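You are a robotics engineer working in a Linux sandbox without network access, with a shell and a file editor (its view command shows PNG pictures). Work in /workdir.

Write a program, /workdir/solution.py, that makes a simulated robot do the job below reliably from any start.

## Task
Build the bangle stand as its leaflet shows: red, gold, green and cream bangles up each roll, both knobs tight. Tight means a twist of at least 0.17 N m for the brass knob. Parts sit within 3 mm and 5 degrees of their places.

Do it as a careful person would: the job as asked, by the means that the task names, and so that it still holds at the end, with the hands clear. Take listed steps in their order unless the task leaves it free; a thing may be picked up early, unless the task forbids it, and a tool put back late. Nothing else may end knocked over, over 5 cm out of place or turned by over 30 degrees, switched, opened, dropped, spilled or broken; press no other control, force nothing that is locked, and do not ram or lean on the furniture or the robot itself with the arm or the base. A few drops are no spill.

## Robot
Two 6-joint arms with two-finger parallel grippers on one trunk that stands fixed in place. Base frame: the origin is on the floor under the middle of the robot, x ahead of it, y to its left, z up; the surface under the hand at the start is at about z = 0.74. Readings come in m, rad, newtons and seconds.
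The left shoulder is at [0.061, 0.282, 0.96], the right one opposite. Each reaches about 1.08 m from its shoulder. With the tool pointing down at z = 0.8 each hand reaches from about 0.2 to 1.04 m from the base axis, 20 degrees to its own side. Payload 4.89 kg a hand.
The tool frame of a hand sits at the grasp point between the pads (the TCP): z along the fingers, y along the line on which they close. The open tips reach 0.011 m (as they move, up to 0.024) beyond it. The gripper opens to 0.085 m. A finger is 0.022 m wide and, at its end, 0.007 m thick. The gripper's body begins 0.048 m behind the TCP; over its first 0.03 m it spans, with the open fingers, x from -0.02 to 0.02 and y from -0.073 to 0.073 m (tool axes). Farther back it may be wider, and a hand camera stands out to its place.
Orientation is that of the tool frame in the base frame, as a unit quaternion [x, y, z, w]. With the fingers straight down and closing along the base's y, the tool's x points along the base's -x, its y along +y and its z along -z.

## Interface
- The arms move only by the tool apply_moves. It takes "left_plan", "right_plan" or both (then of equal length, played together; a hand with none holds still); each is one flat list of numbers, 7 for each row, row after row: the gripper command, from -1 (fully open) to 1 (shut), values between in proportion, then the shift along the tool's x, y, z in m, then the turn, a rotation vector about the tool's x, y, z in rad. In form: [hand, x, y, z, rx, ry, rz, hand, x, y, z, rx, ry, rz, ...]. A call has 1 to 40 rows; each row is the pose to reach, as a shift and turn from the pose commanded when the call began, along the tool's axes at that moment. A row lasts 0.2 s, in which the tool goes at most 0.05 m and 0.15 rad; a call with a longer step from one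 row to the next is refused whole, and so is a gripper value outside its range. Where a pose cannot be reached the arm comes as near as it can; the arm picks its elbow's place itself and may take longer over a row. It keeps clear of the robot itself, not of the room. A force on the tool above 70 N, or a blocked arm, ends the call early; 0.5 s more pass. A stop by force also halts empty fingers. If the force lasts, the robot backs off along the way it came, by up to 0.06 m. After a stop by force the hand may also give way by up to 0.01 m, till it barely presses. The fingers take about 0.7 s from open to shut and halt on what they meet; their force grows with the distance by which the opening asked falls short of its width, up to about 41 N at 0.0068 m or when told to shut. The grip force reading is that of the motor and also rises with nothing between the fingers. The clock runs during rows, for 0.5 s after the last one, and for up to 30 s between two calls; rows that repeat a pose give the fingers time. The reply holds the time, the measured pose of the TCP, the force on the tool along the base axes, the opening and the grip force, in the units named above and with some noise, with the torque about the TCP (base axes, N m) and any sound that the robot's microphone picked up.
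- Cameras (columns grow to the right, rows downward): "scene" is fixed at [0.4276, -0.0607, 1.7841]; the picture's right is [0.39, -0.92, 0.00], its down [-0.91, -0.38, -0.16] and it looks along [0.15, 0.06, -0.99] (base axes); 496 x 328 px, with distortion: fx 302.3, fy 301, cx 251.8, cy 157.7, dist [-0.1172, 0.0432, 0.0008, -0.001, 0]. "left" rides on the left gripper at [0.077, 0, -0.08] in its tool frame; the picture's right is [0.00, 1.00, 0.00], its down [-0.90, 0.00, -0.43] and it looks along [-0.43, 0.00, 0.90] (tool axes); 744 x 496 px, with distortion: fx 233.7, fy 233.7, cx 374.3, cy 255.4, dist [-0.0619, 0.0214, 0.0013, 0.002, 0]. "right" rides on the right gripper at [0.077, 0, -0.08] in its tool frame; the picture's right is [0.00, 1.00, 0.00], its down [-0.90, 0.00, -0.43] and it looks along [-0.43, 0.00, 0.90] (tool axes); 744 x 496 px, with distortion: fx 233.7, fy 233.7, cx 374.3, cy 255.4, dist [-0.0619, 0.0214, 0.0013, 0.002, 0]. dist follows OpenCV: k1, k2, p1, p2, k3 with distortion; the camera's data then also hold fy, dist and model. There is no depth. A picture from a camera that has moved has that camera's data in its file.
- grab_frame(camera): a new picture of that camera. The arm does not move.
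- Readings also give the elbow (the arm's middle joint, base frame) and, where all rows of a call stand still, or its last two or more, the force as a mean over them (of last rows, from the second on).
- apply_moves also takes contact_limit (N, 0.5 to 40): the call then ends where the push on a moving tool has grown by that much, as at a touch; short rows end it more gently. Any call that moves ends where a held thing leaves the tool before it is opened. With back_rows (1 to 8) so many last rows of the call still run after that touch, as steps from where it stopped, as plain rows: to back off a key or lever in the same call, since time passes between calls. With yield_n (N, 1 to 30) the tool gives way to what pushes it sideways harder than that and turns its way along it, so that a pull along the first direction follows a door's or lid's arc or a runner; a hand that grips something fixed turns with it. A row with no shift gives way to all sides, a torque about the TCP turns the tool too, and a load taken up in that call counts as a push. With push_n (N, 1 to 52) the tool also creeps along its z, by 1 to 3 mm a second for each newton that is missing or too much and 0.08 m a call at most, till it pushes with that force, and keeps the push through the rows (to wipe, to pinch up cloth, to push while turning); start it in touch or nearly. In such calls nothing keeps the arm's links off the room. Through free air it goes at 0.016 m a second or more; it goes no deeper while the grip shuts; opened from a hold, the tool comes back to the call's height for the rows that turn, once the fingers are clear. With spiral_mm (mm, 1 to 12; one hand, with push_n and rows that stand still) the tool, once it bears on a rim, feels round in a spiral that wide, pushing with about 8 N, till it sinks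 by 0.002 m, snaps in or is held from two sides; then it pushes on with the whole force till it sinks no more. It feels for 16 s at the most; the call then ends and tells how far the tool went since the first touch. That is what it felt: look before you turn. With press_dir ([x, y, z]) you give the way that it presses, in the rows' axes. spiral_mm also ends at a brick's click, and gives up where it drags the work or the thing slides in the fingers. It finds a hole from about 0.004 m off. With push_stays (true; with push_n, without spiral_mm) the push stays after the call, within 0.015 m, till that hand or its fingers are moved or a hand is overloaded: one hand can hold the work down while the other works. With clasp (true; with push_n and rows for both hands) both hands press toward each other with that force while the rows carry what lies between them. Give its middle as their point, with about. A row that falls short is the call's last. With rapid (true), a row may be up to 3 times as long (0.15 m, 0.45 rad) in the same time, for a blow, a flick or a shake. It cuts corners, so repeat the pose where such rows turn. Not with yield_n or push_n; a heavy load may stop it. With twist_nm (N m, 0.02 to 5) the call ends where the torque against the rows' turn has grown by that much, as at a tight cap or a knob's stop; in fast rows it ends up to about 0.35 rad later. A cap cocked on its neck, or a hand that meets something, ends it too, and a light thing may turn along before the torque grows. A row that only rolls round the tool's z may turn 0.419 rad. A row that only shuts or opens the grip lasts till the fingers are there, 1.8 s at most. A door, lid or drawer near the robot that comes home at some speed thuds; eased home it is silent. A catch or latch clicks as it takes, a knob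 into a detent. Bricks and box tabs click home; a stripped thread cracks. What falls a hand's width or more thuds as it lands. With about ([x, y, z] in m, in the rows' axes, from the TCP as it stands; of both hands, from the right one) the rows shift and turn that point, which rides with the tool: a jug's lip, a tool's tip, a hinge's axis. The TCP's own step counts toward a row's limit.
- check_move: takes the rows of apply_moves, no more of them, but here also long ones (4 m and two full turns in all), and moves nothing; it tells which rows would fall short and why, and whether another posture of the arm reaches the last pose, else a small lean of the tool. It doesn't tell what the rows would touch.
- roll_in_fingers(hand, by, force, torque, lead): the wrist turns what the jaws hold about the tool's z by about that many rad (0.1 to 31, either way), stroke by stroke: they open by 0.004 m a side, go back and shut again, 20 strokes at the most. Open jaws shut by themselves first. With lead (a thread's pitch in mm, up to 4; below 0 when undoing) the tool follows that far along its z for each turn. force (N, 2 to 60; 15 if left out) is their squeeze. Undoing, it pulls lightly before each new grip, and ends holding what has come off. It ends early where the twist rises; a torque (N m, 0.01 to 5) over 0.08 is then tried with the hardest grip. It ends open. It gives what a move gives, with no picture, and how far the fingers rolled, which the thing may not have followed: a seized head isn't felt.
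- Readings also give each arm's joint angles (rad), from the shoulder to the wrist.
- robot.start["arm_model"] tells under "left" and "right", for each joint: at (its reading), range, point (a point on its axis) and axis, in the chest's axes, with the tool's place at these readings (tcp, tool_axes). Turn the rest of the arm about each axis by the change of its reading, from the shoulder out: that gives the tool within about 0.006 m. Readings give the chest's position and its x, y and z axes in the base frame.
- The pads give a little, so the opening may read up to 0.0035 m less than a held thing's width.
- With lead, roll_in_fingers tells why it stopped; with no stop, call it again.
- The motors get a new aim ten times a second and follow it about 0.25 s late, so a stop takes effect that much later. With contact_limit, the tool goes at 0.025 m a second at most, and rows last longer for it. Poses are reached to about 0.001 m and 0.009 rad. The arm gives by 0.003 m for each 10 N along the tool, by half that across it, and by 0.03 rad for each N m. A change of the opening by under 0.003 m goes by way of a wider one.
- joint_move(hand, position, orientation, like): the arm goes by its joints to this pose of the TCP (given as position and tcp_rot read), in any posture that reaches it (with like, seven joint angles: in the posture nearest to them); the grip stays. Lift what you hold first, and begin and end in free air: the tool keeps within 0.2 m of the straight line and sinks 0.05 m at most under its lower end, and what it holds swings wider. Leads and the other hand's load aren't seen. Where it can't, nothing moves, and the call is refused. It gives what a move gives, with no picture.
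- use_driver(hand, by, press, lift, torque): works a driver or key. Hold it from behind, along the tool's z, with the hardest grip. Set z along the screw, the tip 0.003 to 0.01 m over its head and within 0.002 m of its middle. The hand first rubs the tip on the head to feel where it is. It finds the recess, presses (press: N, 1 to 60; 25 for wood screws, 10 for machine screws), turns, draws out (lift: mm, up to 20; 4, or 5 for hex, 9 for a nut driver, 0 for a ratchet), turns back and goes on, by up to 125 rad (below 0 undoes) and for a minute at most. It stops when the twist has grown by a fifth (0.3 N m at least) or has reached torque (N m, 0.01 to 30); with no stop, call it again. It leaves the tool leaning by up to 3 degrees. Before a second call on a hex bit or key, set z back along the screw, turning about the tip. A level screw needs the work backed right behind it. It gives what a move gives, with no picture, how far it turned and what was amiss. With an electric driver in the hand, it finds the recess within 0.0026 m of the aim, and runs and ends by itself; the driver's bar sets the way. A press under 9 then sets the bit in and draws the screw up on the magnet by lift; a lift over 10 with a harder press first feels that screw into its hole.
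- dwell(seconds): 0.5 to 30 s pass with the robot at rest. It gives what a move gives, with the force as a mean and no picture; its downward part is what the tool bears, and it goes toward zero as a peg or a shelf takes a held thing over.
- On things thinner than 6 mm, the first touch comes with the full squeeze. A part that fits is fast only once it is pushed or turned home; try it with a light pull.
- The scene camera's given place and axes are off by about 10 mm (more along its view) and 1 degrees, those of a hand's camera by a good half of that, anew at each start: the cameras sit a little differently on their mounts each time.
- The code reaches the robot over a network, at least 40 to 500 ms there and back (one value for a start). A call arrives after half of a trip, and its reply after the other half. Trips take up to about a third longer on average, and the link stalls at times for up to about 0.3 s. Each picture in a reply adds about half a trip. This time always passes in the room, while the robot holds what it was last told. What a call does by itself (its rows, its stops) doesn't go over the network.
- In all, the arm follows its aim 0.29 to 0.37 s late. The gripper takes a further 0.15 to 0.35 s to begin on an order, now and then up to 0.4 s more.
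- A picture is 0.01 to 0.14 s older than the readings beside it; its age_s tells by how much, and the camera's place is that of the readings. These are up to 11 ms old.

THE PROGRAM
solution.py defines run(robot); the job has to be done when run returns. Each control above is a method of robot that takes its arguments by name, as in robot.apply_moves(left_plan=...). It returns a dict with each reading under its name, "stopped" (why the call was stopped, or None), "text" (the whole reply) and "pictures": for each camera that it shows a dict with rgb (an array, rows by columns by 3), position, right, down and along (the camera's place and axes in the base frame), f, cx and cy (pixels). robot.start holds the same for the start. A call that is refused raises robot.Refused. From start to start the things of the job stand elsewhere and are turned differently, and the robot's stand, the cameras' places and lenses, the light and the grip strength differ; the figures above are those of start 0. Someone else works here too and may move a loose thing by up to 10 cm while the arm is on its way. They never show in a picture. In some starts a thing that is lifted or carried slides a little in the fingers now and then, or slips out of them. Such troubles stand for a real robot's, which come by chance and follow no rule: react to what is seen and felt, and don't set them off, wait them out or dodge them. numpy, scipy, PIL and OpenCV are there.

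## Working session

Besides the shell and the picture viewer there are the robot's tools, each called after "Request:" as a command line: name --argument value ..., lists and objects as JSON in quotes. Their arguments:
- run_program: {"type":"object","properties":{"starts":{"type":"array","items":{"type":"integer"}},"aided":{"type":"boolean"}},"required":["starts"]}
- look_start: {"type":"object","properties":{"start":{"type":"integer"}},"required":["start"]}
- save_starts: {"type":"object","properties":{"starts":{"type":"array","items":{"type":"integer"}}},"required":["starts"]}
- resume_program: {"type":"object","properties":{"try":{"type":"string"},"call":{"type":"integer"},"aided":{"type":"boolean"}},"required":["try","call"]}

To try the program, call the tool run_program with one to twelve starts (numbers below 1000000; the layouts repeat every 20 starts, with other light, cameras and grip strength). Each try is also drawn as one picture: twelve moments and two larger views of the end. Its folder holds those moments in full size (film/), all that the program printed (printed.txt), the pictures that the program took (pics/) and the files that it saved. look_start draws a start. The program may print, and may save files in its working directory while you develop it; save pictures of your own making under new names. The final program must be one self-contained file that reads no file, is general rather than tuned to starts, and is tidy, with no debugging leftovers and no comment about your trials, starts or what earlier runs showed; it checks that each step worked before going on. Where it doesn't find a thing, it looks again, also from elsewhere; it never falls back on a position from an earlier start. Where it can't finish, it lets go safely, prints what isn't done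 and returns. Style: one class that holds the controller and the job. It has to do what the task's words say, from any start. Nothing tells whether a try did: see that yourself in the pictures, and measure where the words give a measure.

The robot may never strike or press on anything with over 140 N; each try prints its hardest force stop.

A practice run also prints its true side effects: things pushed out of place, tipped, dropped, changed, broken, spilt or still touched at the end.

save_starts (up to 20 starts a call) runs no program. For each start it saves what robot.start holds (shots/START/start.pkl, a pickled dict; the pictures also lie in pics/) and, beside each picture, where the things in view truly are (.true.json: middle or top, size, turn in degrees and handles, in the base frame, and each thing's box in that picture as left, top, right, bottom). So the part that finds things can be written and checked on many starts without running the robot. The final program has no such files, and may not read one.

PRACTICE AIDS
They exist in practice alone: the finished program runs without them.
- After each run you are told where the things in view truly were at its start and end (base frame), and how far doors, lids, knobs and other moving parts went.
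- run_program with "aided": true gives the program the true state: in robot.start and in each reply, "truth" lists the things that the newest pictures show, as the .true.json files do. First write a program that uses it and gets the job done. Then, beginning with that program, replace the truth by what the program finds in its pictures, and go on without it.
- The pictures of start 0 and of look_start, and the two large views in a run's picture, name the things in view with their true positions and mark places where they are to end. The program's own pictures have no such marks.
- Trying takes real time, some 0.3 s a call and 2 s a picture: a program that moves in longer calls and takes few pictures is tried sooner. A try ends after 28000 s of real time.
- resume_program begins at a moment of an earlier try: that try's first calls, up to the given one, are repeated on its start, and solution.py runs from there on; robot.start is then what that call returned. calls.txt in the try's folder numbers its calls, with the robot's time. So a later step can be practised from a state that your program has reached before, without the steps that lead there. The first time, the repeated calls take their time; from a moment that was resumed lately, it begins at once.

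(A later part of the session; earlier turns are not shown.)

```bash
cd /workdir; head -c 29000 src/e_job.py
```

```text
# -------------------------------------------------------------------------- controller and the job

class BangleStandBuilder:
    """Moves the two arms, keeps track of the things on the table, and builds the stand."""

    def __init__(self, robot):
        self.robot = robot
        self.reading = robot.start
        self.arms = [Record(name=name, side=side, gap=FULL_GAP, calibration=np.zeros(10),
                            offsets=[], table=None, template=None, load=None)
                     for name, side in (("left", 1), ("right", -1))]
        for arm in self.arms:
            arm.aim, arm.parked = self.measured(arm), False
        self.stand = None
        self.loose = []
        self.fitted = []
        self.heights = np.full(GRID.shape[:2], UNSEEN_HEIGHT)
        self.leaflets = np.zeros(GRID.shape[:2])
        self.to_do = [Record(**vars(step), side=side) for step in STEPS for side in step.sides]

    # ------------------------------------------------------------------------------------ moving

    def measured(self, arm):
        lift = TABLE_HEIGHT + arm.calibration[9]
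        return pose(np.array(self.reading[f"{arm.name}_position"]) - lift * UP,
                    Rotation.from_quat(self.reading[f"{arm.name}_tcp_rot"]))

    def send(self, arm, rows, **limits):
        """Plays rows of shifts and turns; True if they were cut short.

        The next move sets out from the measured position.  Orientations are followed through the
        commands, except that a stop resets them to the measured ones, unless it is the hand's touch.
        """
        rows = np.array(rows, float)
        plan = np.c_[np.full(len(rows), 1 - 2 * arm.gap / FULL_GAP), rows]
        self.reading = self.robot.apply_moves(**{f"{arm.name}_plan": plan.ravel().tolist()},
                                              **limits)
        stop = self.reading["stopped"] or ""
        out_of_reach = "out of reach" in self.reading["text"]
        rot = arm.aim.rot * Rotation.from_rotvec(rows[-1, 3:])
        for each in self.arms if stop else [arm]:
            each.aim = self.measured(each)
        if "row's line" in stop or not (stop or out_of_reach):
            arm.aim.rot = rot
        return bool(stop) or out_of_reach

    def follow(self, arm, poses, **limits):
        """Takes the tool through poses; True if nothing stopped it."""
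        for first in range(0, len(poses), 20):
            steps = [relative(arm.aim, goal) for goal in poses[first:first + 20]]
            if self.send(arm, [[*s.centre, *s.rot.as_rotvec()] for s in steps], **limits):
                return False
        return True

    def move(self, arm, goal, stride=0.04):
        return self.follow(arm, path_through([arm.aim, goal], stride) + [goal] * 2)

    def settle(self, arm, goal):
        """Corrects what the last move has left of the way to a pose."""
        for _ in range(3):
            if apart(arm.aim, goal) > 0.0006:
                self.move(arm, goal)

    def feel_down(self, arm, goal, force):
        """Goes slowly toward a pose, ending at a touch; returns how far above it that was."""
        if self.follow(arm, path_through([arm.aim, goal], 0.01), contact_limit=force):
            return 0.0
        return arm.aim.centre[2] - goal.centre[2]

    def set_gap(self, arm, gap):
        if gap != arm.gap:
            arm.gap = gap
            self.send(arm, np.zeros((2, 6)))

    def rise(self, arm, height=TRAVEL_HEIGHT):
        """Lifts the tool straight up to a height, or as near to it as the arm reaches."""
        rise = min(height - arm.aim.centre[2], headroom(arm.side, arm.aim))
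        return rise < 0.001 or self.move(arm, raised(arm.aim, rise), stride=0.03)

    def travel(self, arm, goal):
        """Clears the other hand away and takes this one to a pose; True on arrival."""
        for other in self.arms:
            if other is not arm:
                self.park(other)
        arm.parked = False
        return self.cross_over(arm, goal)

    def park(self, arm):
        if not arm.parked:
            arm.parked = self.cross_over(arm, pose([0.42, 0.45 * arm.side, 0.31], pointing_down()))

    def cross_over(self, arm, goal):
        """Goes over everything on the table, and round the leaflets, to a pose; True on arrival."""
        if not self.rise(arm):
            return False
        room, routes = self.room(), []
        ends = [raised(end, max(TRAVEL_HEIGHT - end.centre[2], 0)) for end in (arm.aim, goal)]
        for lane in (1.2, 0.8, 0.72, 0.64):
            bends = [pose(np.minimum(end.centre, [lane, 9, 9]), end.rot) for end in ends]
            path = [raised(step, min(headroom(arm.side, step), 0))
                    for step in path_through([ends[0], *bends, ends[1]], 0.035)]
            cost = sum(crowding(room, step, arm.gap) + 0.01 for step in path)
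            routes.append((cost, path))
        path = min(routes, key=lambda route: route[0])[1]
        goal = raised(goal, min(headroom(arm.side, goal), 0))
        return self.follow(arm, path_through([arm.aim, *path, goal], 0.045) + [goal] * 2)

    # ----------------------------------------------------------------------------------- looking

    def photograph(self, arm):
        picture = self.robot.grab_frame(camera=arm.name)["pictures"][arm.name]
        axes = np.array([picture["right"], picture["down"], picture["along"]]).T
        rot = Rotation.from_matrix(axes) * CAMERA_TURN.inv()
        told = pose(picture["position"] - rot.apply(CAMERA_PLACE) - TABLE_HEIGHT * UP, rot)
        tone = log_tone(picture["rgb"])
        table = table_tone(tone, arm.table)
        if arm.template is None:
            there = self.measured(arm)
            arm.offsets.append(np.r_[there.centre - told.centre, (there.rot * rot.inv()).as_rotvec()])
            arm.table = table if arm.table is None else arm.table
        lens = np.array([picture["f"], picture["fy"], picture["cx"] - 0.5, picture["cy"] - 0.5,
                         *picture["dist"][:4]])
        return Record(rgb=picture["rgb"], tone=tone - table, lens=lens, told=told,
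                      tool=nudged(told, np.median(arm.offsets, axis=0)),
                      gap=self.reading[f"{arm.name}_finger_gap"])

    def look(self, arm):
        return make_view(self.photograph(arm), arm.calibration)

    def vantage(self, arm, spot, height, back=0.0, angles=(0, 0, 0)):
        """The reachable tool pose nearest to that with the camera over and back from a spot."""
        rot = pointing_down(*np.radians(angles))
        camera = np.r_[spot[:2], height] - about_z(np.radians(angles[0])).apply([back, 0, 0])
        tool = pose(camera - rot.apply(CAMERA_PLACE), rot)
        while headroom(arm.side, tool) < 0.02:
            inward = np.array([0.06, 0.42 * arm.side, tool.centre[2]]) - tool.centre
            tool.centre += 0.005 * inward / np.linalg.norm(inward)
        return tool

    def survey_poses(self, arm):
        spots = ((0.42, 0.2), (0.74, 0.27), (0.55, 0.0), (0.55, 0.42), (0.72, 0.0), (0.3, 0.3))
        return [self.vantage(arm, (x, y * arm.side), 0.38) for x, y in spots]

    def get_to_know(self, arm):
        """Finds the base, calibrates a hand's camera on it, and returns the views taken."""
        side, shots, top = arm.side, [], None
        for tool in self.survey_poses(arm) * 2:
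            self.travel(arm, tool)
            shots.append(self.photograph(arm))
            score, found = find_base(make_view(shots[-1], arm.calibration))
            if score > 0.45 and (top is None or score > best):
                best, top = score, found
            if top is None or len(shots) < 2:
                continue
            close = []
            for height, back, *angles in ((0.38, 0.08, 0, 0, 0), (0.27, 0.06, -70 * side, 0, 0),
                                          (0.28, 0.06, 0, 0, 25), (0.245, 0.06, 0, 0, 0),
                                          (0.225, 0.13, 0, 25, 0), (0.28, 0.06, 0, 0, -25),
                                          (0.27, 0.06, 70 * side, 0, 0)):
                self.move(arm, self.vantage(arm, top.centre, height, back, angles))
                close.append(self.photograph(arm))
                if len(close) == 1:
                    _, top = find_base(make_view(close[0], arm.calibration))
            for shot in shots + close:
                shot.tool = nudged(shot.told, np.median(arm.offsets, axis=0))
            calibration, top = calibrate(close) or (None, None)
            views = [make_view(shot, calibration) for shot in close + shots] if top else []
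            stand = top and measure_stand(views[:len(close)], top)
            if stand:
                arm.calibration, arm.aim = calibration, raised(arm.aim, -calibration[9])
                arm.template = granite_template(views[:len(close)], stand)
                self.stand = stand
                return views[len(close):] + views[:len(close)]
            top = None
        raise RuntimeError("the granite base could not be found and measured")

    def explore(self):
        """Calibrates both hands, lists the loose parts and maps what is in the way."""
        views = []
        for arm in self.arms:
            before = self.stand
            own = self.get_to_know(arm)
            if before and abs(wrap(heading(self.stand.rot) - heading(before.rot))) > np.pi / 2:
                self.stand = compose(self.stand, pose([0, 0, 0], about_z(np.pi)))
                arm.template = arm.template[::-1, ::-1].copy()
            for view in own[:-6]:
                self.take_stock(view, view.camera.centre, 0.32)
            views += own
        for view in views:
            carve(self.heights, view)
        self.leaflets = leaflet_heights(views, self.stand.centre[0] + 0.05)

    def take_stock(self, view, around, reach):
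        """Adds what a view shows to the list of loose parts, and returns the parts it showed."""
        shown = []
        for kind in GRIPS:
            for found in find_parts(view, kind, around, reach):
                known = [part for part in self.loose if part.kind == kind
                         and apart(part.pose, found.pose) < (0.05 if kind == "bar" else 0.02)]
                if found.score < (0.4 if known else 0.62) or self.is_on_base(found.pose):
                    continue
                found.colours *= found.score / np.sum((found.pose.centre - view.camera.centre) ** 2)
                if known:
                    known[0].pose, known[0].colours = found.pose, known[0].colours + found.colours
                else:
                    self.loose.append(found)
                shown.append(known[0] if known else found)
        return shown

    def is_on_base(self, frame, margin=0.0):
        return (np.abs(to_frame(self.stand, frame.centre)[:2]) - margin < [0.1, 0.046]).all()

    def follow_stand(self, arm, view):
        """Updates the stand's pose from a view, or else from elsewhere; True if the view did."""
        def track(view, shift, turn):
            covers = [(kind, relative(self.stand, frame)) for kind, frame in self.on_stand()]
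            if arm.load:
                covers.append((arm.load.kind, relative(self.stand, compose(view.tool, arm.load.hold))))
            top = track_granite(view, arm.template, self.stand, covers, shift, turn)
            self.stand = top or self.stand
            return top is not None

        if track(view, 0.012, 0.05):
            return True
        for back, yaw in ((0.06, 0), (0.12, 60), (0.12, -60), (0.18, 0)):
            self.travel(arm, self.vantage(arm, self.stand.centre, 0.36, back, (yaw, 0, 0)))
            view = self.look(arm)
            if track(view, 0.012, 0.05) or track(view, 0.13, np.pi):
                return False
        raise RuntimeError("the stand could not be found again")

    def on_stand(self):
        """Kinds and poses of the rods and of the parts that are fitted."""
        return ([("rod", self.spot(side, (BASE_TOP + ROD_TOP) / 2)) for side in (-1, 1)]
                + [(step.kind, self.spot(step.side, step.height)) for step in self.fitted])

    def room(self, without=None):
        """Room at each level, counting all that is known to stand on the table but for one part."""
        heights = self.heights.copy()
        things = [(part.kind, part.pose) for part in self.loose if part is not without]
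        if without:
            heights[footprint(SHAPES[without.kind], without.pose, 0.008)] = 0
        if self.stand:
            heights[footprint(SHAPES["base"], self.stand, 0.008)] = 0
            things += [("base", raised(self.stand, -BASE_TOP / 2))] + self.on_stand()
        for kind, frame in things:
            top = frame.centre[2] + SHAPES[kind].half
            heights = np.maximum(heights, top * footprint(SHAPES[kind], frame, 0.001))
        return room_at_levels(np.maximum(heights, self.leaflets))

    def spot(self, side, height):
        """The pose at a height on a rod, or midway between the rods."""
        return compose(self.stand, pose([side * ROD_OFFSET, 0, height - BASE_TOP]))

    # ----------------------------------------------------------------------------------- picking

    def candidates(self, step):
        """The listed parts that would do for a step, the surest first."""
        parts = [part for part in self.loose if part.kind == step.kind]
        if step.colour is None:
            return parts
        index = COLOURS.index(step.colour)
        parts = [part for part in parts if part.colours[index] >= 0.7 * part.colours.max()]
        return sorted(parts, key=lambda part: -part.colours[index] / (part.colours.sum() + 1e-9))

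    def search(self, step):
        """Looks over the table till a part for this step is listed."""
        for first, last in ((0, 2), (2, 6)):
            for arm in sorted(self.arms, key=lambda arm: arm.parked):
                for tool in self.survey_poses(arm)[first:last]:
                    if self.candidates(step):
                        return
                    self.travel(arm, tool)
                    view = self.look(arm)
                    self.take_stock(view, view.camera.centre, 0.32)
                    carve(self.heights, view)

    @staticmethod
    def yaws_for(kind, frame):
        """The tool's yaws at which its fingers can close on a part."""
        if kind == "bar":
            along = heading(frame.rot)
        elif np.sin(tilt(frame.rot)) > 0.1:
            along = np.arctan2(*frame.rot.apply(UP)[1::-1])
        else:
            return np.linspace(-MAX_YAW, MAX_YAW, 17)
        yaws = wrap(along + np.array([0, np.pi]))
        return yaws[np.abs(yaws) < MAX_YAW]

    @staticmethod
    def grasp_pose(part, yaw, pitch):
        grip, rot = GRIPS[part.kind], pointing_down(yaw, pitch)
        above = (grip.height - SHAPES[part.kind].half) * is_standing(part) + 0.008 * np.sin(pitch)
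        return pose(part.pose.centre + above * UP - rot.apply([0, 0, grip.depth]), rot)

    def plan_grasp(self, part, step, arms):
        """The arm, yaw and pitch with most room for taking a part and bringing it to its place."""
        room, grip, plans = self.room(without=part), GRIPS[part.kind], []
        for arm in arms:
            for pitch in (0, 0.12, 0.24, 0.36):
                hold = relative(self.grasp_pose(part, 0, pitch), pose(part.pose.centre))
                load = Record(kind=part.kind, hold=hold)
                if not self.placings(arm, load, step):
                    continue
                for yaw in self.yaws_for(part.kind, part.pose):
                    tool = self.grasp_pose(part, yaw, pitch)
                    if headroom(arm.side, tool) > ROD_TOP + 0.02:
                        cost = (crowding(room, tool, grip.width + 0.014) + 4 * pitch
                                + 0.05 * yaw ** 2 + 0.1 * arm.parked
                                + 4 * max(-arm.side * part.pose.centre[1], 0))
                        plans.append((cost, arm, yaw, pitch))
        return min(plans, key=lambda plan: plan[0])[1:] if plans else None

    def pick(self, part, step):
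        """Takes a part off the table; returns the arm that holds it, or None."""
        grip, shape = GRIPS[part.kind], SHAPES[part.kind]
        plan = self.plan_grasp(part, step, self.arms)
        if not plan:
            raise RuntimeError(f"a {part.kind} lies out of reach")
        arm, yaw, pitch = plan
        self.set_gap(arm, grip.width + 0.014)
        for _ in range(3):
            tool = self.grasp_pose(part, yaw, pitch)
            self.travel(arm, raised(tool, TRAVEL_HEIGHT - tool.centre[2]))
            view, listed = self.look(arm), part.pose
            shown = self.take_stock(view, part.pose.centre, 0.16)
            carve(self.heights, view)
            if not any(part is other for other in shown):
                self.loose = [other for other in self.loose if other is not part]
                return None
            if apart(listed, part.pose) < 0.006:
                break
        else:
            return None
        if part.kind == "bar":
            yaw += wrap(heading(part.pose.rot) - yaw, np.pi)
        clear = 2 * shape.half - grip.height + 0.025
        if self.feel_down(arm, raised(self.grasp_pose(part, yaw, pitch), clear), 8) > 0.004:
            return self.back_off(arm)
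        self.move(arm, arm.aim)
        if not self.look_closely(arm, part) or not any(part is p for p in self.candidates(step)):
            return self.back_off(arm)
        if part.kind == "bar":
            yaw += wrap(heading(part.pose.rot) - yaw, np.pi)
        tool = self.grasp_pose(part, yaw, pitch)
        self.move(arm, raised(tool, clear))
        if self.feel_down(arm, tool, 8) > 0.002:
            return self.back_off(arm)
        self.set_gap(arm, grip.width - 0.0055)
        view = self.has_grip(arm, part.kind) and self.look_closely(arm, part)
        if not view:
            self.set_gap(arm, grip.width + 0.014)
            return self.back_off(arm)
        turn = wrap(heading(part.pose.rot) - yaw, np.pi) if part.kind == "bar" else 0
        hold = relative(view.tool, pose(part.pose.centre, about_z(yaw + turn)))
        arm.load = Record(kind=part.kind, hold=hold, stood=True)
        self.loose = [other for other in self.loose if other is not part]
        return arm

    def back_off(self, arm):
        self.rise(arm)

    def look_closely(self, arm, part):
        """Refines a listed part's pose and colour; returns the view, or None if it isn't there."""
        view, shape = self.look(arm), SHAPES[part.kind]
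        moves = table_moves(0.005, 0.06 if part.kind == "bar" else 0)
        frame, support = fit_outline([view], shape, part.pose, moves)
        if support < 0.5:
            return None
        part.pose = frame
        if part.kind == "bangle":
            part.colours = part.colours + bangle_colours(view, frame) / 0.15 ** 2
        return view

    def has_grip(self, arm, kind):
        return abs(self.reading[f"{arm.name}_finger_gap"] - GRIPS[kind].width) < 0.003

    # ----------------------------------------------------------------------------------- placing

    def placings(self, arm, load, step):
        """Reachable pairs of tool poses that have the load over its place, and in it."""
        place, pairs = self.spot(step.side, step.height), []
        hover = ROD_TOP + 0.015 + SHAPES[load.kind].half - step.height
        for yaw in self.yaws_for(load.kind, place):
            tool = compose(pose(place.centre, about_z(yaw)), inverse(load.hold))
            if headroom(arm.side, tool) > hover:
                pairs.append((raised(tool, hover), tool))
        return pairs

    @staticmethod
    def lowest(load, step):
        """How far above its place a load is let go: a bangle where the palm nears the rod's tip."""
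        if load.kind != "bangle":
            return 0.0
        return max(ROD_TOP - PALM_DEPTH - load.hold.centre[2] - step.height, 0.002)

    def check_load(self, arm, view):
        """Measures whether the load has slid in the fingers; False if it isn't seen there."""
        load = arm.load
        x, y, z = view.tool.rot.as_matrix().T
        moves = [np.r_[0.01 * x, 0, 0, 0], np.r_[0.01 * z, 0, 0, 0], np.r_[0, 0, 0, 0.3 * y]]
        frame, support = fit_outline([view], SHAPES[load.kind], compose(view.tool, load.hold), moves)
        hold = relative(view.tool, frame)
        sight = (hold.centre - CAMERA_PLACE) / np.linalg.norm(hold.centre - CAMERA_PLACE)
        shift = hold.centre - load.hold.centre
        slid = (np.linalg.norm(np.cross(shift, sight)) > 0.0009 or abs(shift @ sight) > 0.004
                or (hold.rot * load.hold.rot.inv()).magnitude() > 0.07)
        if support > 0.5 and slid:
            load.hold = hold
        return support > 0.5

    def place(self, arm, step):
        """Brings the load to its place; True if it is held there."""
        load, room = arm.load, self.room()
        for attempt in range(8):
            if not self.has_grip(arm, load.kind):
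                return False
            options = self.placings(arm, load, step)
            if not options:
                return False
            over, tool = min(options, key=lambda pair: (
                crowding(room, raised(pair[1], self.lowest(load, step)), arm.gap + 0.018)
                + 0.05 * tool_angles(pair[1].rot)[0] ** 2
                + 3 * (attempt > 0) * (pair[1].rot * arm.aim.rot.inv()).magnitude()))
            change = relative(arm.aim, over)
            if attempt and np.linalg.norm(change.centre) < 0.004 and change.rot.magnitude() < 0.06:
                if self.seat(arm, over, raised(tool, self.lowest(load, step))):
                    return True
                self.move(arm, over, stride=0.01)
            elif attempt and np.linalg.norm(change.centre) < 0.02 and change.rot.magnitude() < 0.3:
                self.move(arm, over, stride=0.01)
            elif not self.travel(arm, over):
                continue
            view = self.look(arm)
            if not self.check_load(arm, view):
                return False
            if not self.follow_stand(arm, view):
                room = self.room()
        return False

    def seat(self, arm, over, tool):
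        """Lowers the load from over its place, feeling round if it catches; True once it is down."""
        kind = arm.load.kind
        self.settle(arm, over)
        entry = raised(over, -0.04 if kind == "bangle" else -0.01)
        if self.feel_down(arm, entry, 5):
            return False
        self.settle(arm, entry)
        if kind == "bangle":
            if self.feel_down(arm, tool, 5) > 0.002:
                return False
            self.settle(arm, tool)
            return self.has_grip(arm, kind)
        for _ in range(3):
            if self.feel_down(arm, raised(tool, -0.002), 5) < 0.0045:
                return self.has_grip(arm, kind)
            if not self.has_grip(arm, kind):
                return False
            before = arm.aim.centre[2]
            self.send(arm, np.zeros((4, 6)), push_n=6, spiral_mm=3,
                      press_dir=arm.aim.rot.inv().apply(-UP).tolist())
            if before - arm.aim.centre[2] < 0.0015:
                return False
            tool = pose([*arm.aim.centre[:2], tool.centre[2]], arm.aim.rot)
        return False

    def let_go(self, arm):
        self.set_gap(arm, GRIPS[arm.load.kind].width + 0.012)
        arm.load = None
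        self.rise(arm, ROD_TOP + 0.045)

    def set_down(self, arm):
        """Puts the load on a free spot of the table, upright or else on its side; returns where."""
        load, room = arm.load, self.room()
        pitch = upright_pitch(load.kind, load.hold)
        if not PITCH_RANGE[0] - 0.25 < pitch < PITCH_RANGE[1] + 0.15:
            pitch -= np.sign(pitch) * np.pi / 2
        rot = pointing_down(arm.side * np.pi / 2 * (abs(pitch) > 0.4 or not load.stood),
                            np.clip(pitch, *PITCH_RANGE))
        wanted = np.linalg.norm(corners_of(load.kind, pose([0, 0, 0])), axis=1).max() + 0.03
        choices = []
        for spot, free in zip(GRID[::4, ::4].reshape(-1, 3), room[0, ::4, ::4].ravel()):
            if 0.42 < spot[0] < 0.66 and abs(spot[1] - 0.05 * arm.side) < 0.25:
                tool = compose(resting(load.kind, spot, rot * load.hold.rot), inverse(load.hold))
                cost = (crowding(room, tool, arm.gap + 0.018) + 200 * max(wanted - free, 0)
                        + np.hypot(spot[0] - 0.5, spot[1] - 0.05 * arm.side))
                choices.append((cost, tool))
        tool = min(choices, key=lambda choice: choice[0])[1]
        if self.travel(arm, raised(tool, ROD_TOP + 0.02)) and self.has_grip(arm, load.kind):
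            self.feel_down(arm, raised(tool, -0.01), 4)
        spot = compose(arm.aim, load.hold).centre
        self.let_go(arm)
        return spot

    # ---------------------------------------------------------------------------------- checking

    def views_of_stand(self, arm):
        """Yields a view of the stand from where the hand is, then views from other sides."""
        for yaw in (None, 0, 70, -70):
            if yaw is not None:
                self.travel(arm, self.vantage(arm, self.stand.centre, 0.3, 0.13, (yaw, 0, 0)))
            view = self.look(arm)
            if self.follow_stand(arm, view):
                yield view

    def is_fitted(self, arm, step):
        """Looks whether the part of a step sits in its place."""
        for view in self.views_of_stand(arm):
            place = self.spot(step.side, step.height)
            if step.colour:
                seen = rim_share(view, place, step.colour)
            else:
                frame, seen = fit_outline([view], SHAPES[step.kind], place, table_moves(0.003))
                seen = min(seen, filled_share(view, step.kind, frame)) * (apart(frame, place) < 0.004)
            if seen > 0.6:
                return True
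        return False

    def is_screwed_down(self, arm, step):
        """Looks whether a knob has come down to the bar."""
        for view in self.views_of_stand(arm):
            knob, support = fit_outline([view], SHAPES["knob"], self.spot(step.side, 0.126),
                                        [[0, 0, 0.008, 0, 0, 0]])
            if support > 0.5 and abs(knob.centre[2] - KNOB_TIGHT_HEIGHT) < 0.0025:
                return True
        return False

    # ---------------------------------------------------------------------------------- screwing

    def spin(self, arm, angle, step, lead=0.0, **limits):
        """Turns the tool about its own axis, clockwise from above; tells of a stop."""
        angles = np.linspace(0, angle, int(np.ceil(abs(angle) / step)) + 1)[1:]
        return self.send(arm, [[0, 0, lead * a, 0, 0, a] for a in angles], **limits)

    def take_knob(self, arm, side, height, yaw, gap):
        """Sets the fingers anew on a knob, on the line of its rod."""
        grip = GRIPS["knob"]
        self.set_gap(arm, grip.width + 0.01)
        now = tool_angles(arm.aim.rot)[0]
        self.spin(arm, now - yaw, 0.41)
        tool = pose(self.spot(side, height + grip.depth).centre, pointing_down(yaw))
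        self.follow(arm, path_through([arm.aim, tool], 0.01))
        self.set_gap(arm, gap)

    def tighten(self, arm, step):
        """Screws a knob down stroke by stroke and makes it tight; True if the twist showed it."""
        grip, height = GRIPS["knob"], step.height
        tool = pose(self.spot(step.side, height + grip.depth).centre, pointing_down())
        if headroom(arm.side, tool) < 0.025:
            arm = max(self.arms, key=lambda other: headroom(other.side, tool))
        self.set_gap(arm, grip.width + 0.01)
        self.travel(arm, raised(tool, 0.025))
        self.feel_down(arm, tool, 8)
        for _ in range(15):
            self.take_knob(arm, step.side, height, MAX_YAW, grip.width - 0.003)
            resisted = self.spin(arm, 2 * MAX_YAW, 0.41, THREAD_LEAD, twist_nm=0.1)
            turned = MAX_YAW - tool_angles(arm.aim.rot)[0]
            height = max(height - THREAD_LEAD * turned, KNOB_TIGHT_HEIGHT)
            if resisted and height < KNOB_TIGHT_HEIGHT + 0.0015:
                break
        for yaw in (0.4, 0.55, 0.25, 0.4):
            self.take_knob(arm, step.side, height, yaw, 0.0)
            tight = self.draw_up(arm)
            if tight:
                break
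        self.set_gap(arm, grip.width + 0.01)
        self.rise(arm, tool.centre[2] + 0.025)
        return tight and self.is_screwed_down(arm, step)

    def draw_up(self, arm):
        """Turns a firmly held knob on in small steps; True once it resists with enough torque."""
        torques = [0.0]
        for _ in range(20):
            self.spin(arm, 0.04, 0.02)
            torques.append(self.reading[f"{arm.name}_ft_torque"][2])
            if min(torques[-2:]) > KNOB_TORQUE:
                return True
        return False

    # ------------------------------------------------------------------------------ fallen parts

    def arm_near(self, sp
```

```bash
cd /workdir; tail -c +29001 src/e_job.py
```

```text
ot):
        return max(self.arms, key=lambda arm: arm.side * spot[1])

    def floors_at(self, spot):
        return (0.0, BASE_TOP) if self.is_on_base(pose(spot), 0.02) else (0.0,)

    def is_known(self, kind, frame):
        """Whether a pose is that of a listed part or of something in its place on the stand."""
        things = [(part.kind, part.pose) for part in self.loose] + self.on_stand()
        return any(other in (kind, "rod") and apart(frame, there) < 0.01 for other, there in things)

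    def examine(self, kind, spot):
        """Looks at a spot from three sides; returns the part that lies there, or None."""
        arm, views = self.arm_near(spot), []
        for yaw in (-65, 0, 65):
            self.travel(arm, self.vantage(arm, spot, 0.26, 0.11, (yaw, 0, 0)))
            views.append(self.look(arm))
        part = fit_fallen(views, kind, spot, self.floors_at(spot))
        part.arm, part.view = arm, views[1]
        return part if part.score > 0.5 and not self.is_known(kind, part.pose) else None

    def find_fallen(self, kind, near):
        """Looks for a part that isn't listed, first round a spot and then over the whole table."""
        first = self.arm_near(near)
        lookouts = [(first, self.vantage(first, near, 0.36, 0.06))]
        lookouts += [(arm, tool) for arm in sorted(self.arms, key=lambda arm: arm is not first)
                     for tool in self.survey_poses(arm)]
        tried = []
        for arm, tool in lookouts:
            self.travel(arm, tool)
            view = self.look(arm)
            guesses = propose(view, kind, view.camera.centre, 0.32, [SHAPES[kind].half])
            suspects = [fit_fallen([view], kind, guess.centre, self.floors_at(guess.centre))
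                        for guess in guesses if not self.is_known(kind, guess)]
            for suspect in sorted(suspects, key=lambda suspect: -suspect.score):
                if suspect.score > 0.5 and all(apart(suspect.pose, other) > 0.02 for other in tried):
                    tried.append(suspect.pose)
                    part = self.examine(kind, suspect.pose.centre)
                    if part:
                        return part
        return None

    def lift_fallen(self, part):
        """Grasps a part as it lies, so that it can best be turned upright; True if it is held."""
        arm, grip, room, plans = part.arm, GRIPS[part.kind], self.room(without=part), []
        for yaw in self.yaws_for(part.kind, part.pose):
            for pitch in np.linspace(-1, 1, 7) * PITCH_RANGE[1]:
                tool = self.grasp_pose(part, yaw, pitch)
                if headroom(arm.side, tool) > 0.05:
                    left_to_turn = abs(upright_pitch(part.kind, relative(tool, part.pose)))
                    plans.append((crowding(room, tool, grip.width + 0.016) + 3 * left_to_turn
                                  + 0.05 * yaw ** 2, tool))
        if not plans:
            raise RuntimeError(f"a {part.kind} lies out of reach")
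        tool = min(plans, key=lambda plan: plan[0])[1]
        self.set_gap(arm, grip.width + 0.016)
        self.travel(arm, raised(tool, TRAVEL_HEIGHT - tool.centre[2]))
        if not self.feel_down(arm, raised(tool, 0.05), 8):
            self.settle(arm, raised(tool, 0.05))
        if self.feel_down(arm, tool, 8) < 0.005:
            hold = relative(arm.aim, part.pose)
            self.set_gap(arm, grip.width - 0.0055)
            if self.has_grip(arm, part.kind):
                arm.load = Record(kind=part.kind, hold=hold, stood=False)
                return True
        self.set_gap(arm, grip.width + 0.016)
        self.rise(arm)
        return False

    def retrieve(self, kind, near):
        """Finds a part that has fallen, and sees to it that it stands on the table and is listed."""
        for _ in range(6):
            part = self.find_fallen(kind, near)
            if not part:
                return
            near = part.pose.centre
            if is_standing(part) and any(other.kind == kind and apart(other.pose, part.pose) < 0.01
                                         for other in self.take_stock(part.view, near, 0.05)):
                return
            if self.lift_fallen(part):
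                near = self.set_down(part.arm)

    # ----------------------------------------------------------------------------------- the job

    def fit_next(self):
        """One attempt at the next part in the leaflet's order; True if it is then in place."""
        first = self.to_do[0]
        self.search(first)
        if not self.candidates(first):
            self.retrieve(first.kind, self.stand.centre)
        parts = self.candidates(first)
        if not parts:
            raise RuntimeError(f"no {self.name_of(first)} was found")
        step = min((step for step in self.to_do if step.height == first.height),
                   key=lambda step: apart(self.spot(step.side, 0), parts[0].pose))
        arm = self.pick(parts[0], step)
        if not arm:
            return False
        if not self.place(arm, step) and self.has_grip(arm, step.kind):
            self.retrieve(step.kind, self.set_down(arm))
            return False
        released = arm.aim.centre
        self.let_go(arm)
        self.fitted.append(step)
        if not self.is_fitted(arm, step):
            self.fitted.pop()
            self.retrieve(step.kind, released)
            return False
        if step.kind == "knob" and not any(self.tighten(arm, step) for _ in range(2)):
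            raise RuntimeError("a knob did not become tight")
        self.to_do = [other for other in self.to_do if other is not step]
        return True

    @staticmethod
    def name_of(step):
        return f"{step.colour} {step.kind}" if step.colour else step.kind

    def build(self):
        try:
            self.explore()
            while self.to_do:
                if not any(self.fit_next() for _ in range(8)):
                    raise RuntimeError(f"the {self.name_of(self.to_do[0])} could not be fitted")
        except (RuntimeError, self.robot.Refused) as trouble:
            print(f"Stopped: {trouble}. Not done:", ", ".join(map(self.name_of, self.to_do)))
        for arm in self.arms:
            if arm.load:
                self.set_down(arm)
            self.park(arm)


def run(robot):
    BangleStandBuilder(robot).build()
```

```bash
cd /workdir; cat dev/debug.py; echo ------; cat dev/b1.py; echo ------; cat dev/b2.py; echo ------; cat tmp/ed.py; echo -----; cat tmp/t22.py; echo ----; cat tmp/summ.py; echo ----; cat tmp/rec.py; cat tmp/show.sh; cat tmp/t21.py; ls runs | tail -30
```

```text
# ======================= development wrapper (not part of the final program) =======================
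import warnings; warnings.simplefilter('ignore')
import pickle as _pickle, time as _time, traceback as _tb, functools as _ft
_LOG = open('dbg.txt', 'w'); _SHOTS = []; _DEPTH = [0]; _CALLS = [0]; _TRUTH = [None]
def _fmt(x):
    if isinstance(x, Record):
        if hasattr(x, 'aim'): return x.name
        if hasattr(x, 'centre'):
            z = x.rot.apply([0, 0, 1.0])
            a = tool_angles(x.rot) if z[2] < 0 else x.rot.as_euler('ZYX')
            return 'P(%s|%s)' % (' '.join('%.1f' % v for v in x.centre * 1e3), ' '.join('%.1f' % v for v in np.degrees(a)))
        if hasattr(x, 'rgb'): return 'view'
        return '{' + ' '.join(f'{k}={_fmt(v)}' for k, v in vars(x).items() if k != 'sides') + '}'
    if isinstance(x, (float, np.floating)): return '%.4g' % x
    if isinstance(x, np.ndarray): return str(np.round(x, 3).tolist()) if x.size < 12 else 'array'
    if isinstance(x, (list, tuple)): return '[' + ', '.join(_fmt(v) for v in x[:14]) + ']'
    return str(x)[:150]
def _log(*a):
    _LOG.write('  ' * _DEPTH[0] + ' '.join(str(v) for v in a) + '\n'); _LOG.flush()
def _trace(name, fn, skip):
    @_ft.wraps(fn)
    def inner(*a, **k):
        _log('>', name, *[_fmt(v) for v in a[skip:]]); _DEPTH[0] += 1
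        try: r = fn(*a, **k)
        finally: _DEPTH[0] -= 1
        _log('<', name, '=', _fmt(r))
        if name in ('check_load', 'pick') and (r or name == 'check_load'):
            arm = r if name == 'pick' else a[1]
            if arm.load: _log('  hold', np.round(arm.load.hold.centre * 1e3, 1), np.round(np.degrees((arm.load.hold.rot * pointing_down()).as_rotvec()), 1))
        if name == 'examine' and r and _TRUTH[0]:
            t = min(_TRUTH[0], key=lambda t: np.linalg.norm(np.array(t['centre']) - [0, 0, .74] - r.pose.centre))
            _log('  EXAM', r.kind, 'at', (r.pose.centre * 1e3).round().tolist(), 'tilt %.0f score %.2f' % (np.degrees(tilt(r.pose.rot)), r.score), '| true', t['name'], 'err', ((r.pose.centre - t['centre'] + [0, 0, .74]) * 1e3).round().tolist(), 'tilt', t.get('tilt'))
        if name == 'follow_stand': _log('  stand', _fmt(a[0].stand))
        return r
    return inner
def _quiet(name, fn):
    def inner(*a, **k):
        r = fn(*a, **k)
        if _DEPTH[0] and _NOW[0]: _log('.', name, _fmt(r))
        return r
    return inner
_NOW = [True]
def _mute(fn):
    def inner(*a, **k):
        old = _NOW[0]; _NOW[0] = False
        try: return fn(*a, **k)
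        finally: _NOW[0] = old
    return inner
find_parts = _mute(find_parts); fit_fallen = _quiet('fallen', _mute(fit_fallen)); filled_share = _quiet('filled', filled_share); calibrate = _mute(calibrate); measure_stand = _mute(measure_stand)
fit_outline = _quiet('fit', fit_outline); rim_share = _quiet('rim', rim_share)
_mg = match_granite; _SC = [0]
def match_granite(*a, **k):
    r = _mg(*a, **k); _SC[0] = r[0]; return r
_tg = track_granite
def track_granite(*a):
    r = _tg(*a); _log('. granite %.2f' % _SC[0], _fmt(r)); return r
_B = BangleStandBuilder
for _n in _TRACED:
    if hasattr(_B, _n) and not isinstance(vars(_B)[_n], staticmethod): setattr(_B, _n, _trace(_n, getattr(_B, _n), 1))
class _Robot:
    def __init__(s, r): s.r = r; s.start = r.start; s.Refused = r.Refused; s.b = None
    def __getattr__(s, n):
        def call(**k):
            _CALLS[0] += 1
            r = getattr(s.r, n)(**k)
            if r.get('truth'): _TRUTH[0] = r['truth']
            if n == 'grab_frame':
                _log(f'#{_CALLS[0]} picture {len(_SHOTS)}')
                return r
            h = 'left' if 'left_plan' in k else 'right' if 'right_plan' in k else s.h
            s.h = h
            rows = len(k.get(h + '_plan', [])) // 7
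            extra = {a: b for a, b in k.items() if not a.endswith('_plan') and a != 'press_dir'}
            txt = [l for l in r['text'].split('\n') if not l.startswith(('left_', 'right_', 'chest', 'clock', 'left joints', 'right joints', 'stopped in row', 'truth'))]
            _log(f"#{_CALLS[0]} t={r['clock']} {n[:5]} {h[0]} n={rows} {extra or ''} p={np.round((np.array(r[h+'_position']) - [0, 0, .74]) * 1e3, 1).tolist()} F={r[h+'_ft_force']} T={r[h+'_ft_torque']} gap={r[h+'_finger_gap']} {r[h+'_gripper_force']}", r['stopped'] or '', txt or '')
            return r
        return call
_ph = _B.photograph
def _photograph(self, arm):
    _TRUTH[0] = None
    shot = _ph(self, arm)
    import inspect
    tag = '/'.join(f.function for f in inspect.stack()[1:7] if f.function not in ('inner', 'look', '<genexpr>', 'views_of_stand'))
    _SHOTS.append(dict(hand=arm.name, tag=tag, call=_CALLS[0], truth=_TRUTH[0], cal=arm.calibration, stand=self.stand, gap=shot.gap, tool=shot.tool, lens=shot.lens, table=log_tone(shot.rgb[:8, :8])[2, 2] - shot.tone[2, 2], load=arm.load and Record(**vars(arm.load)), rgb=cv2.imencode('.png', shot.rgb)[1]))
    e = self.measured(arm)
    if _TRUTH[0] and arm.load:
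        c = compose(pose(e.centre), pose(e.rot.apply(arm.load.hold.centre))).centre
        t = min(_TRUTH[0], key=lambda t: np.linalg.norm(np.array(t['centre']) - [0, 0, .74] - c))
        _log('  TRUE hold', t['name'], np.round(to_frame(e, np.array(t['centre']) - [0, 0, .74]) * 1e3, 1), 'tilt', t['tilt'], 'yaw', t['yaw'])
    return shot
_B.photograph = _photograph
def _state(b): return {k: v for k, v in vars(b).items() if k not in ('robot', 'reading', 'explore', 'tighten')}
_fn = _B.fit_next
def _fit_next(self):
    _pickle.dump(_state(self), open(f'state_{_CALLS[0]:04d}.pkl', 'wb'))
    return _fn(self)
_B.fit_next = _fit_next
def run(robot):
    b = _B(_Robot(robot)); t0 = _time.process_time()
    if _RESUME:
        vars(b).update(_pickle.load(open(_RESUME, 'rb'))); b.explore = lambda: None
    try:
        if _BEFORE: exec(_BEFORE, globals(), dict(b=b))
        b.build()
    except Exception:
        _log(_tb.format_exc()); print(_tb.format_exc()[-600:])
    _pickle.dump(_SHOTS, open('shots.pkl', 'wb')); _pickle.dump(_state(b), open('state_end.pkl', 'wb'))
    print('cpu', round(_time.process_time() - t0), 'clock', b.reading['clock'], 'left', len(b.to_do))
------
b.loose = [p for p in b.loose if apart(p.pose, pose([0.807, 0.179, 0])) > 0.01]
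for arm in b.arms: arm.aim = b.measured(arm); arm.parked = False; arm.gap = min(0.085, round(b.reading[arm.name + '_finger_gap'], 3))
b.to_do = b.to_do[:2]
b.retrieve('roll', b.arms[0].aim.centre)
------
SEED=1; CHANCES=dict(roll=0.65,bangle=0.35,bar=0.6,knob=0.65)
import random as _random
_rng = _random.Random(int(abs(b.reading['left_position'][0]) * 1e4) + SEED)
def _install(b, rng, chances):
    real = b.robot.r
    class Dropper:
        start = real.start; Refused = real.Refused
        plan = {}
        def __getattr__(s, n): return getattr(real, n)
        def apply_moves(s, **k):
            name = 'left' if 'left_plan' in k else 'right'
            arm = [a for a in b.arms if a.name == name][0]
            rows = np.array(k[name + '_plan']).reshape(-1, 7)
            if arm.load and len(k) == 1 and np.abs(rows[:, 1:]).max() > 0:
                if not hasattr(arm.load, 'when'):
                    arm.load.when = rng.randint(4, 24) if arm.load.stood and rng.random() < chances[arm.load.kind] else 999
                if arm.load.when < len(rows):
                    at = max(arm.load.when - 2, 0); g = rows[0, 0]
                    rows[at:, 0] = 1 - 2 * (GRIPS[arm.load.kind].width + 0.003) / 0.085
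                    real.apply_moves(**{name + '_plan': rows[:at + 5].ravel().tolist()})
                    r = real.apply_moves(**{name + '_plan': [g, 0, 0, 0, 0, 0, 0] * 6})
                    r['stopped'] = 'DROP'; arm.load.when = 999; _CALLS[0] += 1
                    return r
                arm.load.when -= len(rows)
            return real.apply_moves(**k)
    b.robot.r = Dropper()
_install(b, _rng, CHANCES)
b.tighten = lambda arm, step: True
------
class Ed:
    def __init__(s,f): s.f='/workdir/src/'+f; s.s=open(s.f).read()
    def rep(s,a,b,n=1):
        assert s.s.count(a)>=1 and (n==0 or s.s.count(a)==n),(s.s.count(a),a); s.s=s.s.replace(a,b); return s
    def method(s,name,new):
        import re
        m=re.search(r'^( *)(@staticmethod\n *)?def '+name+r'\(',s.s,re.M); ind=m.group(1)
        body=s.s.index('\n',m.end())
        e=re.compile(r'\n+(?= {0,%d}[^ \n])'%len(ind)).search(s.s,body)
        end=e.start() if e else len(s.s)
        s.s=s.s[:m.start()]+new.strip('\n')+s.s[end:]; return s
    def save(s): open(s.f,'w').write(s.s)
-----
from ld import *
import re,time
from multiprocessing import Pool
def steps_of(d):
    out={}; cur=None
    for l in open(f'/workdir/runs/{d}/dbg.txt'):
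        s=l.strip()
        if s.startswith('> pick'): cur=re.findall(r'kind=(\w+) colour=(\w+)',s)[0]
        if s.startswith('> examine'): spot=eval(s[s.index('['):]); pics=[]
        m=re.match(r'#\d+ picture (\d+)',s)
        if m:
            out[int(m.group(1))]=(cur,locals().get('spot'))
    return out
def work(job):
    d,i,kind,colour,spot=job; S=load(d); V=[view_of(S[j]) for j in (i+1,i,i+2)]
    look=kind if colour=='None' else colour; stand=S[i]['stand']; t=time.time(); P=[]
    for floor in RESTS[kind].floors:
        for g in propose(V[0],kind,look,np.array(spot),0.05,[floor+SHAPES[kind].half],0.12)[:2]:
            if floor==0 or (np.abs(to_frame(stand,g.centre)[:2])<[0.12,0.066]).all(): P.append(fit_fallen(V,kind,look,g.centre,floor))
    T=[t for t in S[i+1]['truth'] if t['name']==NAME[kind] and np.hypot(*(np.array(t['centre'])-spot)[:2])<0.04]
    tr=' '.join('z%.0f/%d'%((t['centre'][2]-.74)*1e3,t['tilt']) for t in T)
    if not P: return f'{d[9:]}:{i} {look} none | {tr}'
    r=max(P,key=lambda p:p.score); e=min([np.linalg.norm(np.array(t['centre'])-[0,0,.74]-r.pose.centre) for t in T]+[1])*1e3
    return f'{d[9:]}:{i} {look} {"OK " if e<4 else "BAD"} {r.score:.2f} {np.round(r.dbg,2)} z{r.pose.centre[2]*1e3:.0f}/{np.degrees(tilt(r.pose.rot)):.0f} e{e:.0f} | {tr} {time.time()-t:.0f}s'
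if __name__=='__main__':
    jobs=[]
    for d in sys.argv[1:]:
        S=load(d); st=steps_of(d); i=0; seen=[]
        while i<len(S):
            if S[i]['tag'].startswith('examine'):
                (k,c),spot=st[i]
                if not any(k2==k and np.hypot(spot[0]-s2[0],spot[1]-s2[1])<0.02 for k2,s2 in seen): jobs.append((d,i,k,c,spot))
                seen.append((k,spot)); i+=3
            else: i+=1
    jobs+=[('027_start19',78,'bangle','gold',[0.668,0.036,0.088]),('027_start19',205,'bangle','green',[0.689,0.022,0.1]),('027_start19',209,'bangle','green',[0.659,-0.081,0.1])]
    with Pool(2) as p:
        for r in p.imap(work,jobs): print(r)
----
import sys,re,glob,numpy as np
for pat in sys.argv[1:]:
  for d in sorted(glob.glob(f'/workdir/runs/{pat}*')):
    try: L=open(d+'/dbg.txt').read().split('\n')
    except Exception: continue
    print('==',d.split('/')[-1]); call=0; kind=''; ev=[]; last=None; ntight=0
    for i,l in enumerate(L):
        s=l.strip()
        m=re.match(r'#(\d+)',s)
        if m: call=int(m.group(1))
        if s.startswith('> pick'): kind=re.findall(r'kind=(\w+) colour=(\w+)',s)[0]; kind=kind[0] if kind[1]=='None' else kind[1]
        if s.startswith('hold'):
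            h=np.array([float(x) for x in re.findall(r'-?\d+\.?\d*',s)])
            if 'pick' in L[i-1]: h0=h
            elif np.abs(h-last).max()>0.01: ev.append(f'#{call} {kind} hold change {(h-last).round(1).tolist()}')
            last=h
        if s.startswith('TRUE hold') and 'check_load' in L[i+1] and last is not None:
            t=np.array([float(x) for x in re.findall(r'-?\d+\.?\d*',s)])
            if np.abs(t[:3]-last[:3]).max()>1.6 or t[3]>1: ev.append(f'#{call} {kind} TRUE-hold {(t[:3]-last[:3]).round(1).tolist()} tilt {t[3]}')
        if 'spiral_mm' in s: ev.append(f'#{call} {kind} spiral '+s[s.find("first touch"):][:50])
        if s.startswith('!! off') and max(abs(float(x)) for x in re.findall(r'-?\d+\.?\d*',s))>2.5: ev.append(f'#{call} {s}')
        if re.match(r'< \w+ = (False|None)$',s) and not re.match(r'< (search|explore|fit_next)',s): ev.append(f'#{call} {kind} {s}')
        if s.startswith('#') and ('stopped' in s) and 'as much as was asked' not in s and 'torque grew' not in s: ev.append(f'#{call} {kind} '+s[s.find('stopped'):][:150])
        if 'out of reach' in s: ev.append(f'#{call} out of reach')
        if s.startswith('#') and re.search(r"\['",s) and 'spiral' not in s: ev.append(f'#{call} {kind} '+s[s.find("['"):][:120])
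        if 'Traceback' in s: ev.append('TRACEBACK')
    for e in ev[:int(__import__('os').environ.get('N',25))]: print('  ',e)
----
import sys,re,glob
for pat in sys.argv[1:]:
  for d in sorted(glob.glob(f'/workdir/runs/{pat}*')):
    L=open(d+'/dbg.txt').read().split('\n'); print('==',d.split('/')[-1]); call=0; kind=''; out=''; pic=0
    for l in L:
        s=l.strip(); m=re.match(r'#(\d+)',s)
        if m: call=int(m.group(1))
        m=re.match(r'#\d+ picture (\d+)',s)
        if m: pic=m.group(1)
        if s.startswith('> pick'): kind=re.findall(r'kind=(\w+) colour=(\w+)',s)[0]; kind=kind[0] if kind[1]=='None' else kind[1]
        if 'DROP' in s or 'left the tool' in s: out+=f'\n #{call} {kind} {"drop" if "DROP" in s else "SLIP"} '+re.search(r'p=\[[^]]*\]',s).group(0)
        elif s.startswith('#') and 'stopped' in s and not re.search('as much as was asked|torque grew|it sank',s): out+=f'\n #{call} {kind} '+s[s.find('stopped'):][:110]
        elif 'out of reach' in s: out+=f'\n #{call} out of reach'
        if s.startswith('EXAM'): out+=f'\n     #{call} p{pic} '+s[5:].replace('.0,',',').replace('.0]',']')
        if re.match(r'< (examine|find_fallen) = None|< (lift_fallen|seat|check_load|tighten|is_screwed_down|pick) = (False|None)',s): out+=f' | #{call} p{pic} '+s[2:]
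        if 'Traceback' in s: out+=' TRACEBACK'
    print(out.strip('\n'))
show () 
{ 
    awk -v a="$2" -v b="$3" '{ if (match($0,/#[0-9]+/)) c=substr($0,RSTART+1,RLENGTH-1)+0; if (c>=a && c<=b) print }' runs/$1/dbg.txt | cut -c1-${4:-230}
}
from ld import *
ims=[]
for a in sys.argv[1:]:
    d,i=a.split(':'); s=load(d)[int(i)]; v=view_of(s)
    im=v.rgb[:400,122:622].copy(); cv2.putText(im,a[9:],(5,20),0,0.6,(0,255,255),2); ims.append((255*(im/255.)**0.8).astype(np.uint8))
wr('a',mont(ims,3))
014_start0
015_start0
016_start0
017_start0
018_start0
019_start0
020_start0
021_start0
021_start1
021_start2
021_start8
022_start3
022_start4
022_start5
022_start6
022_start7
022_start9
023_start3
024_start10
024_start11
024_start12
024_start13
024_start14
024_start15
025_start10
026_start10
027_start16
027_start17
027_start18
027_start19
```

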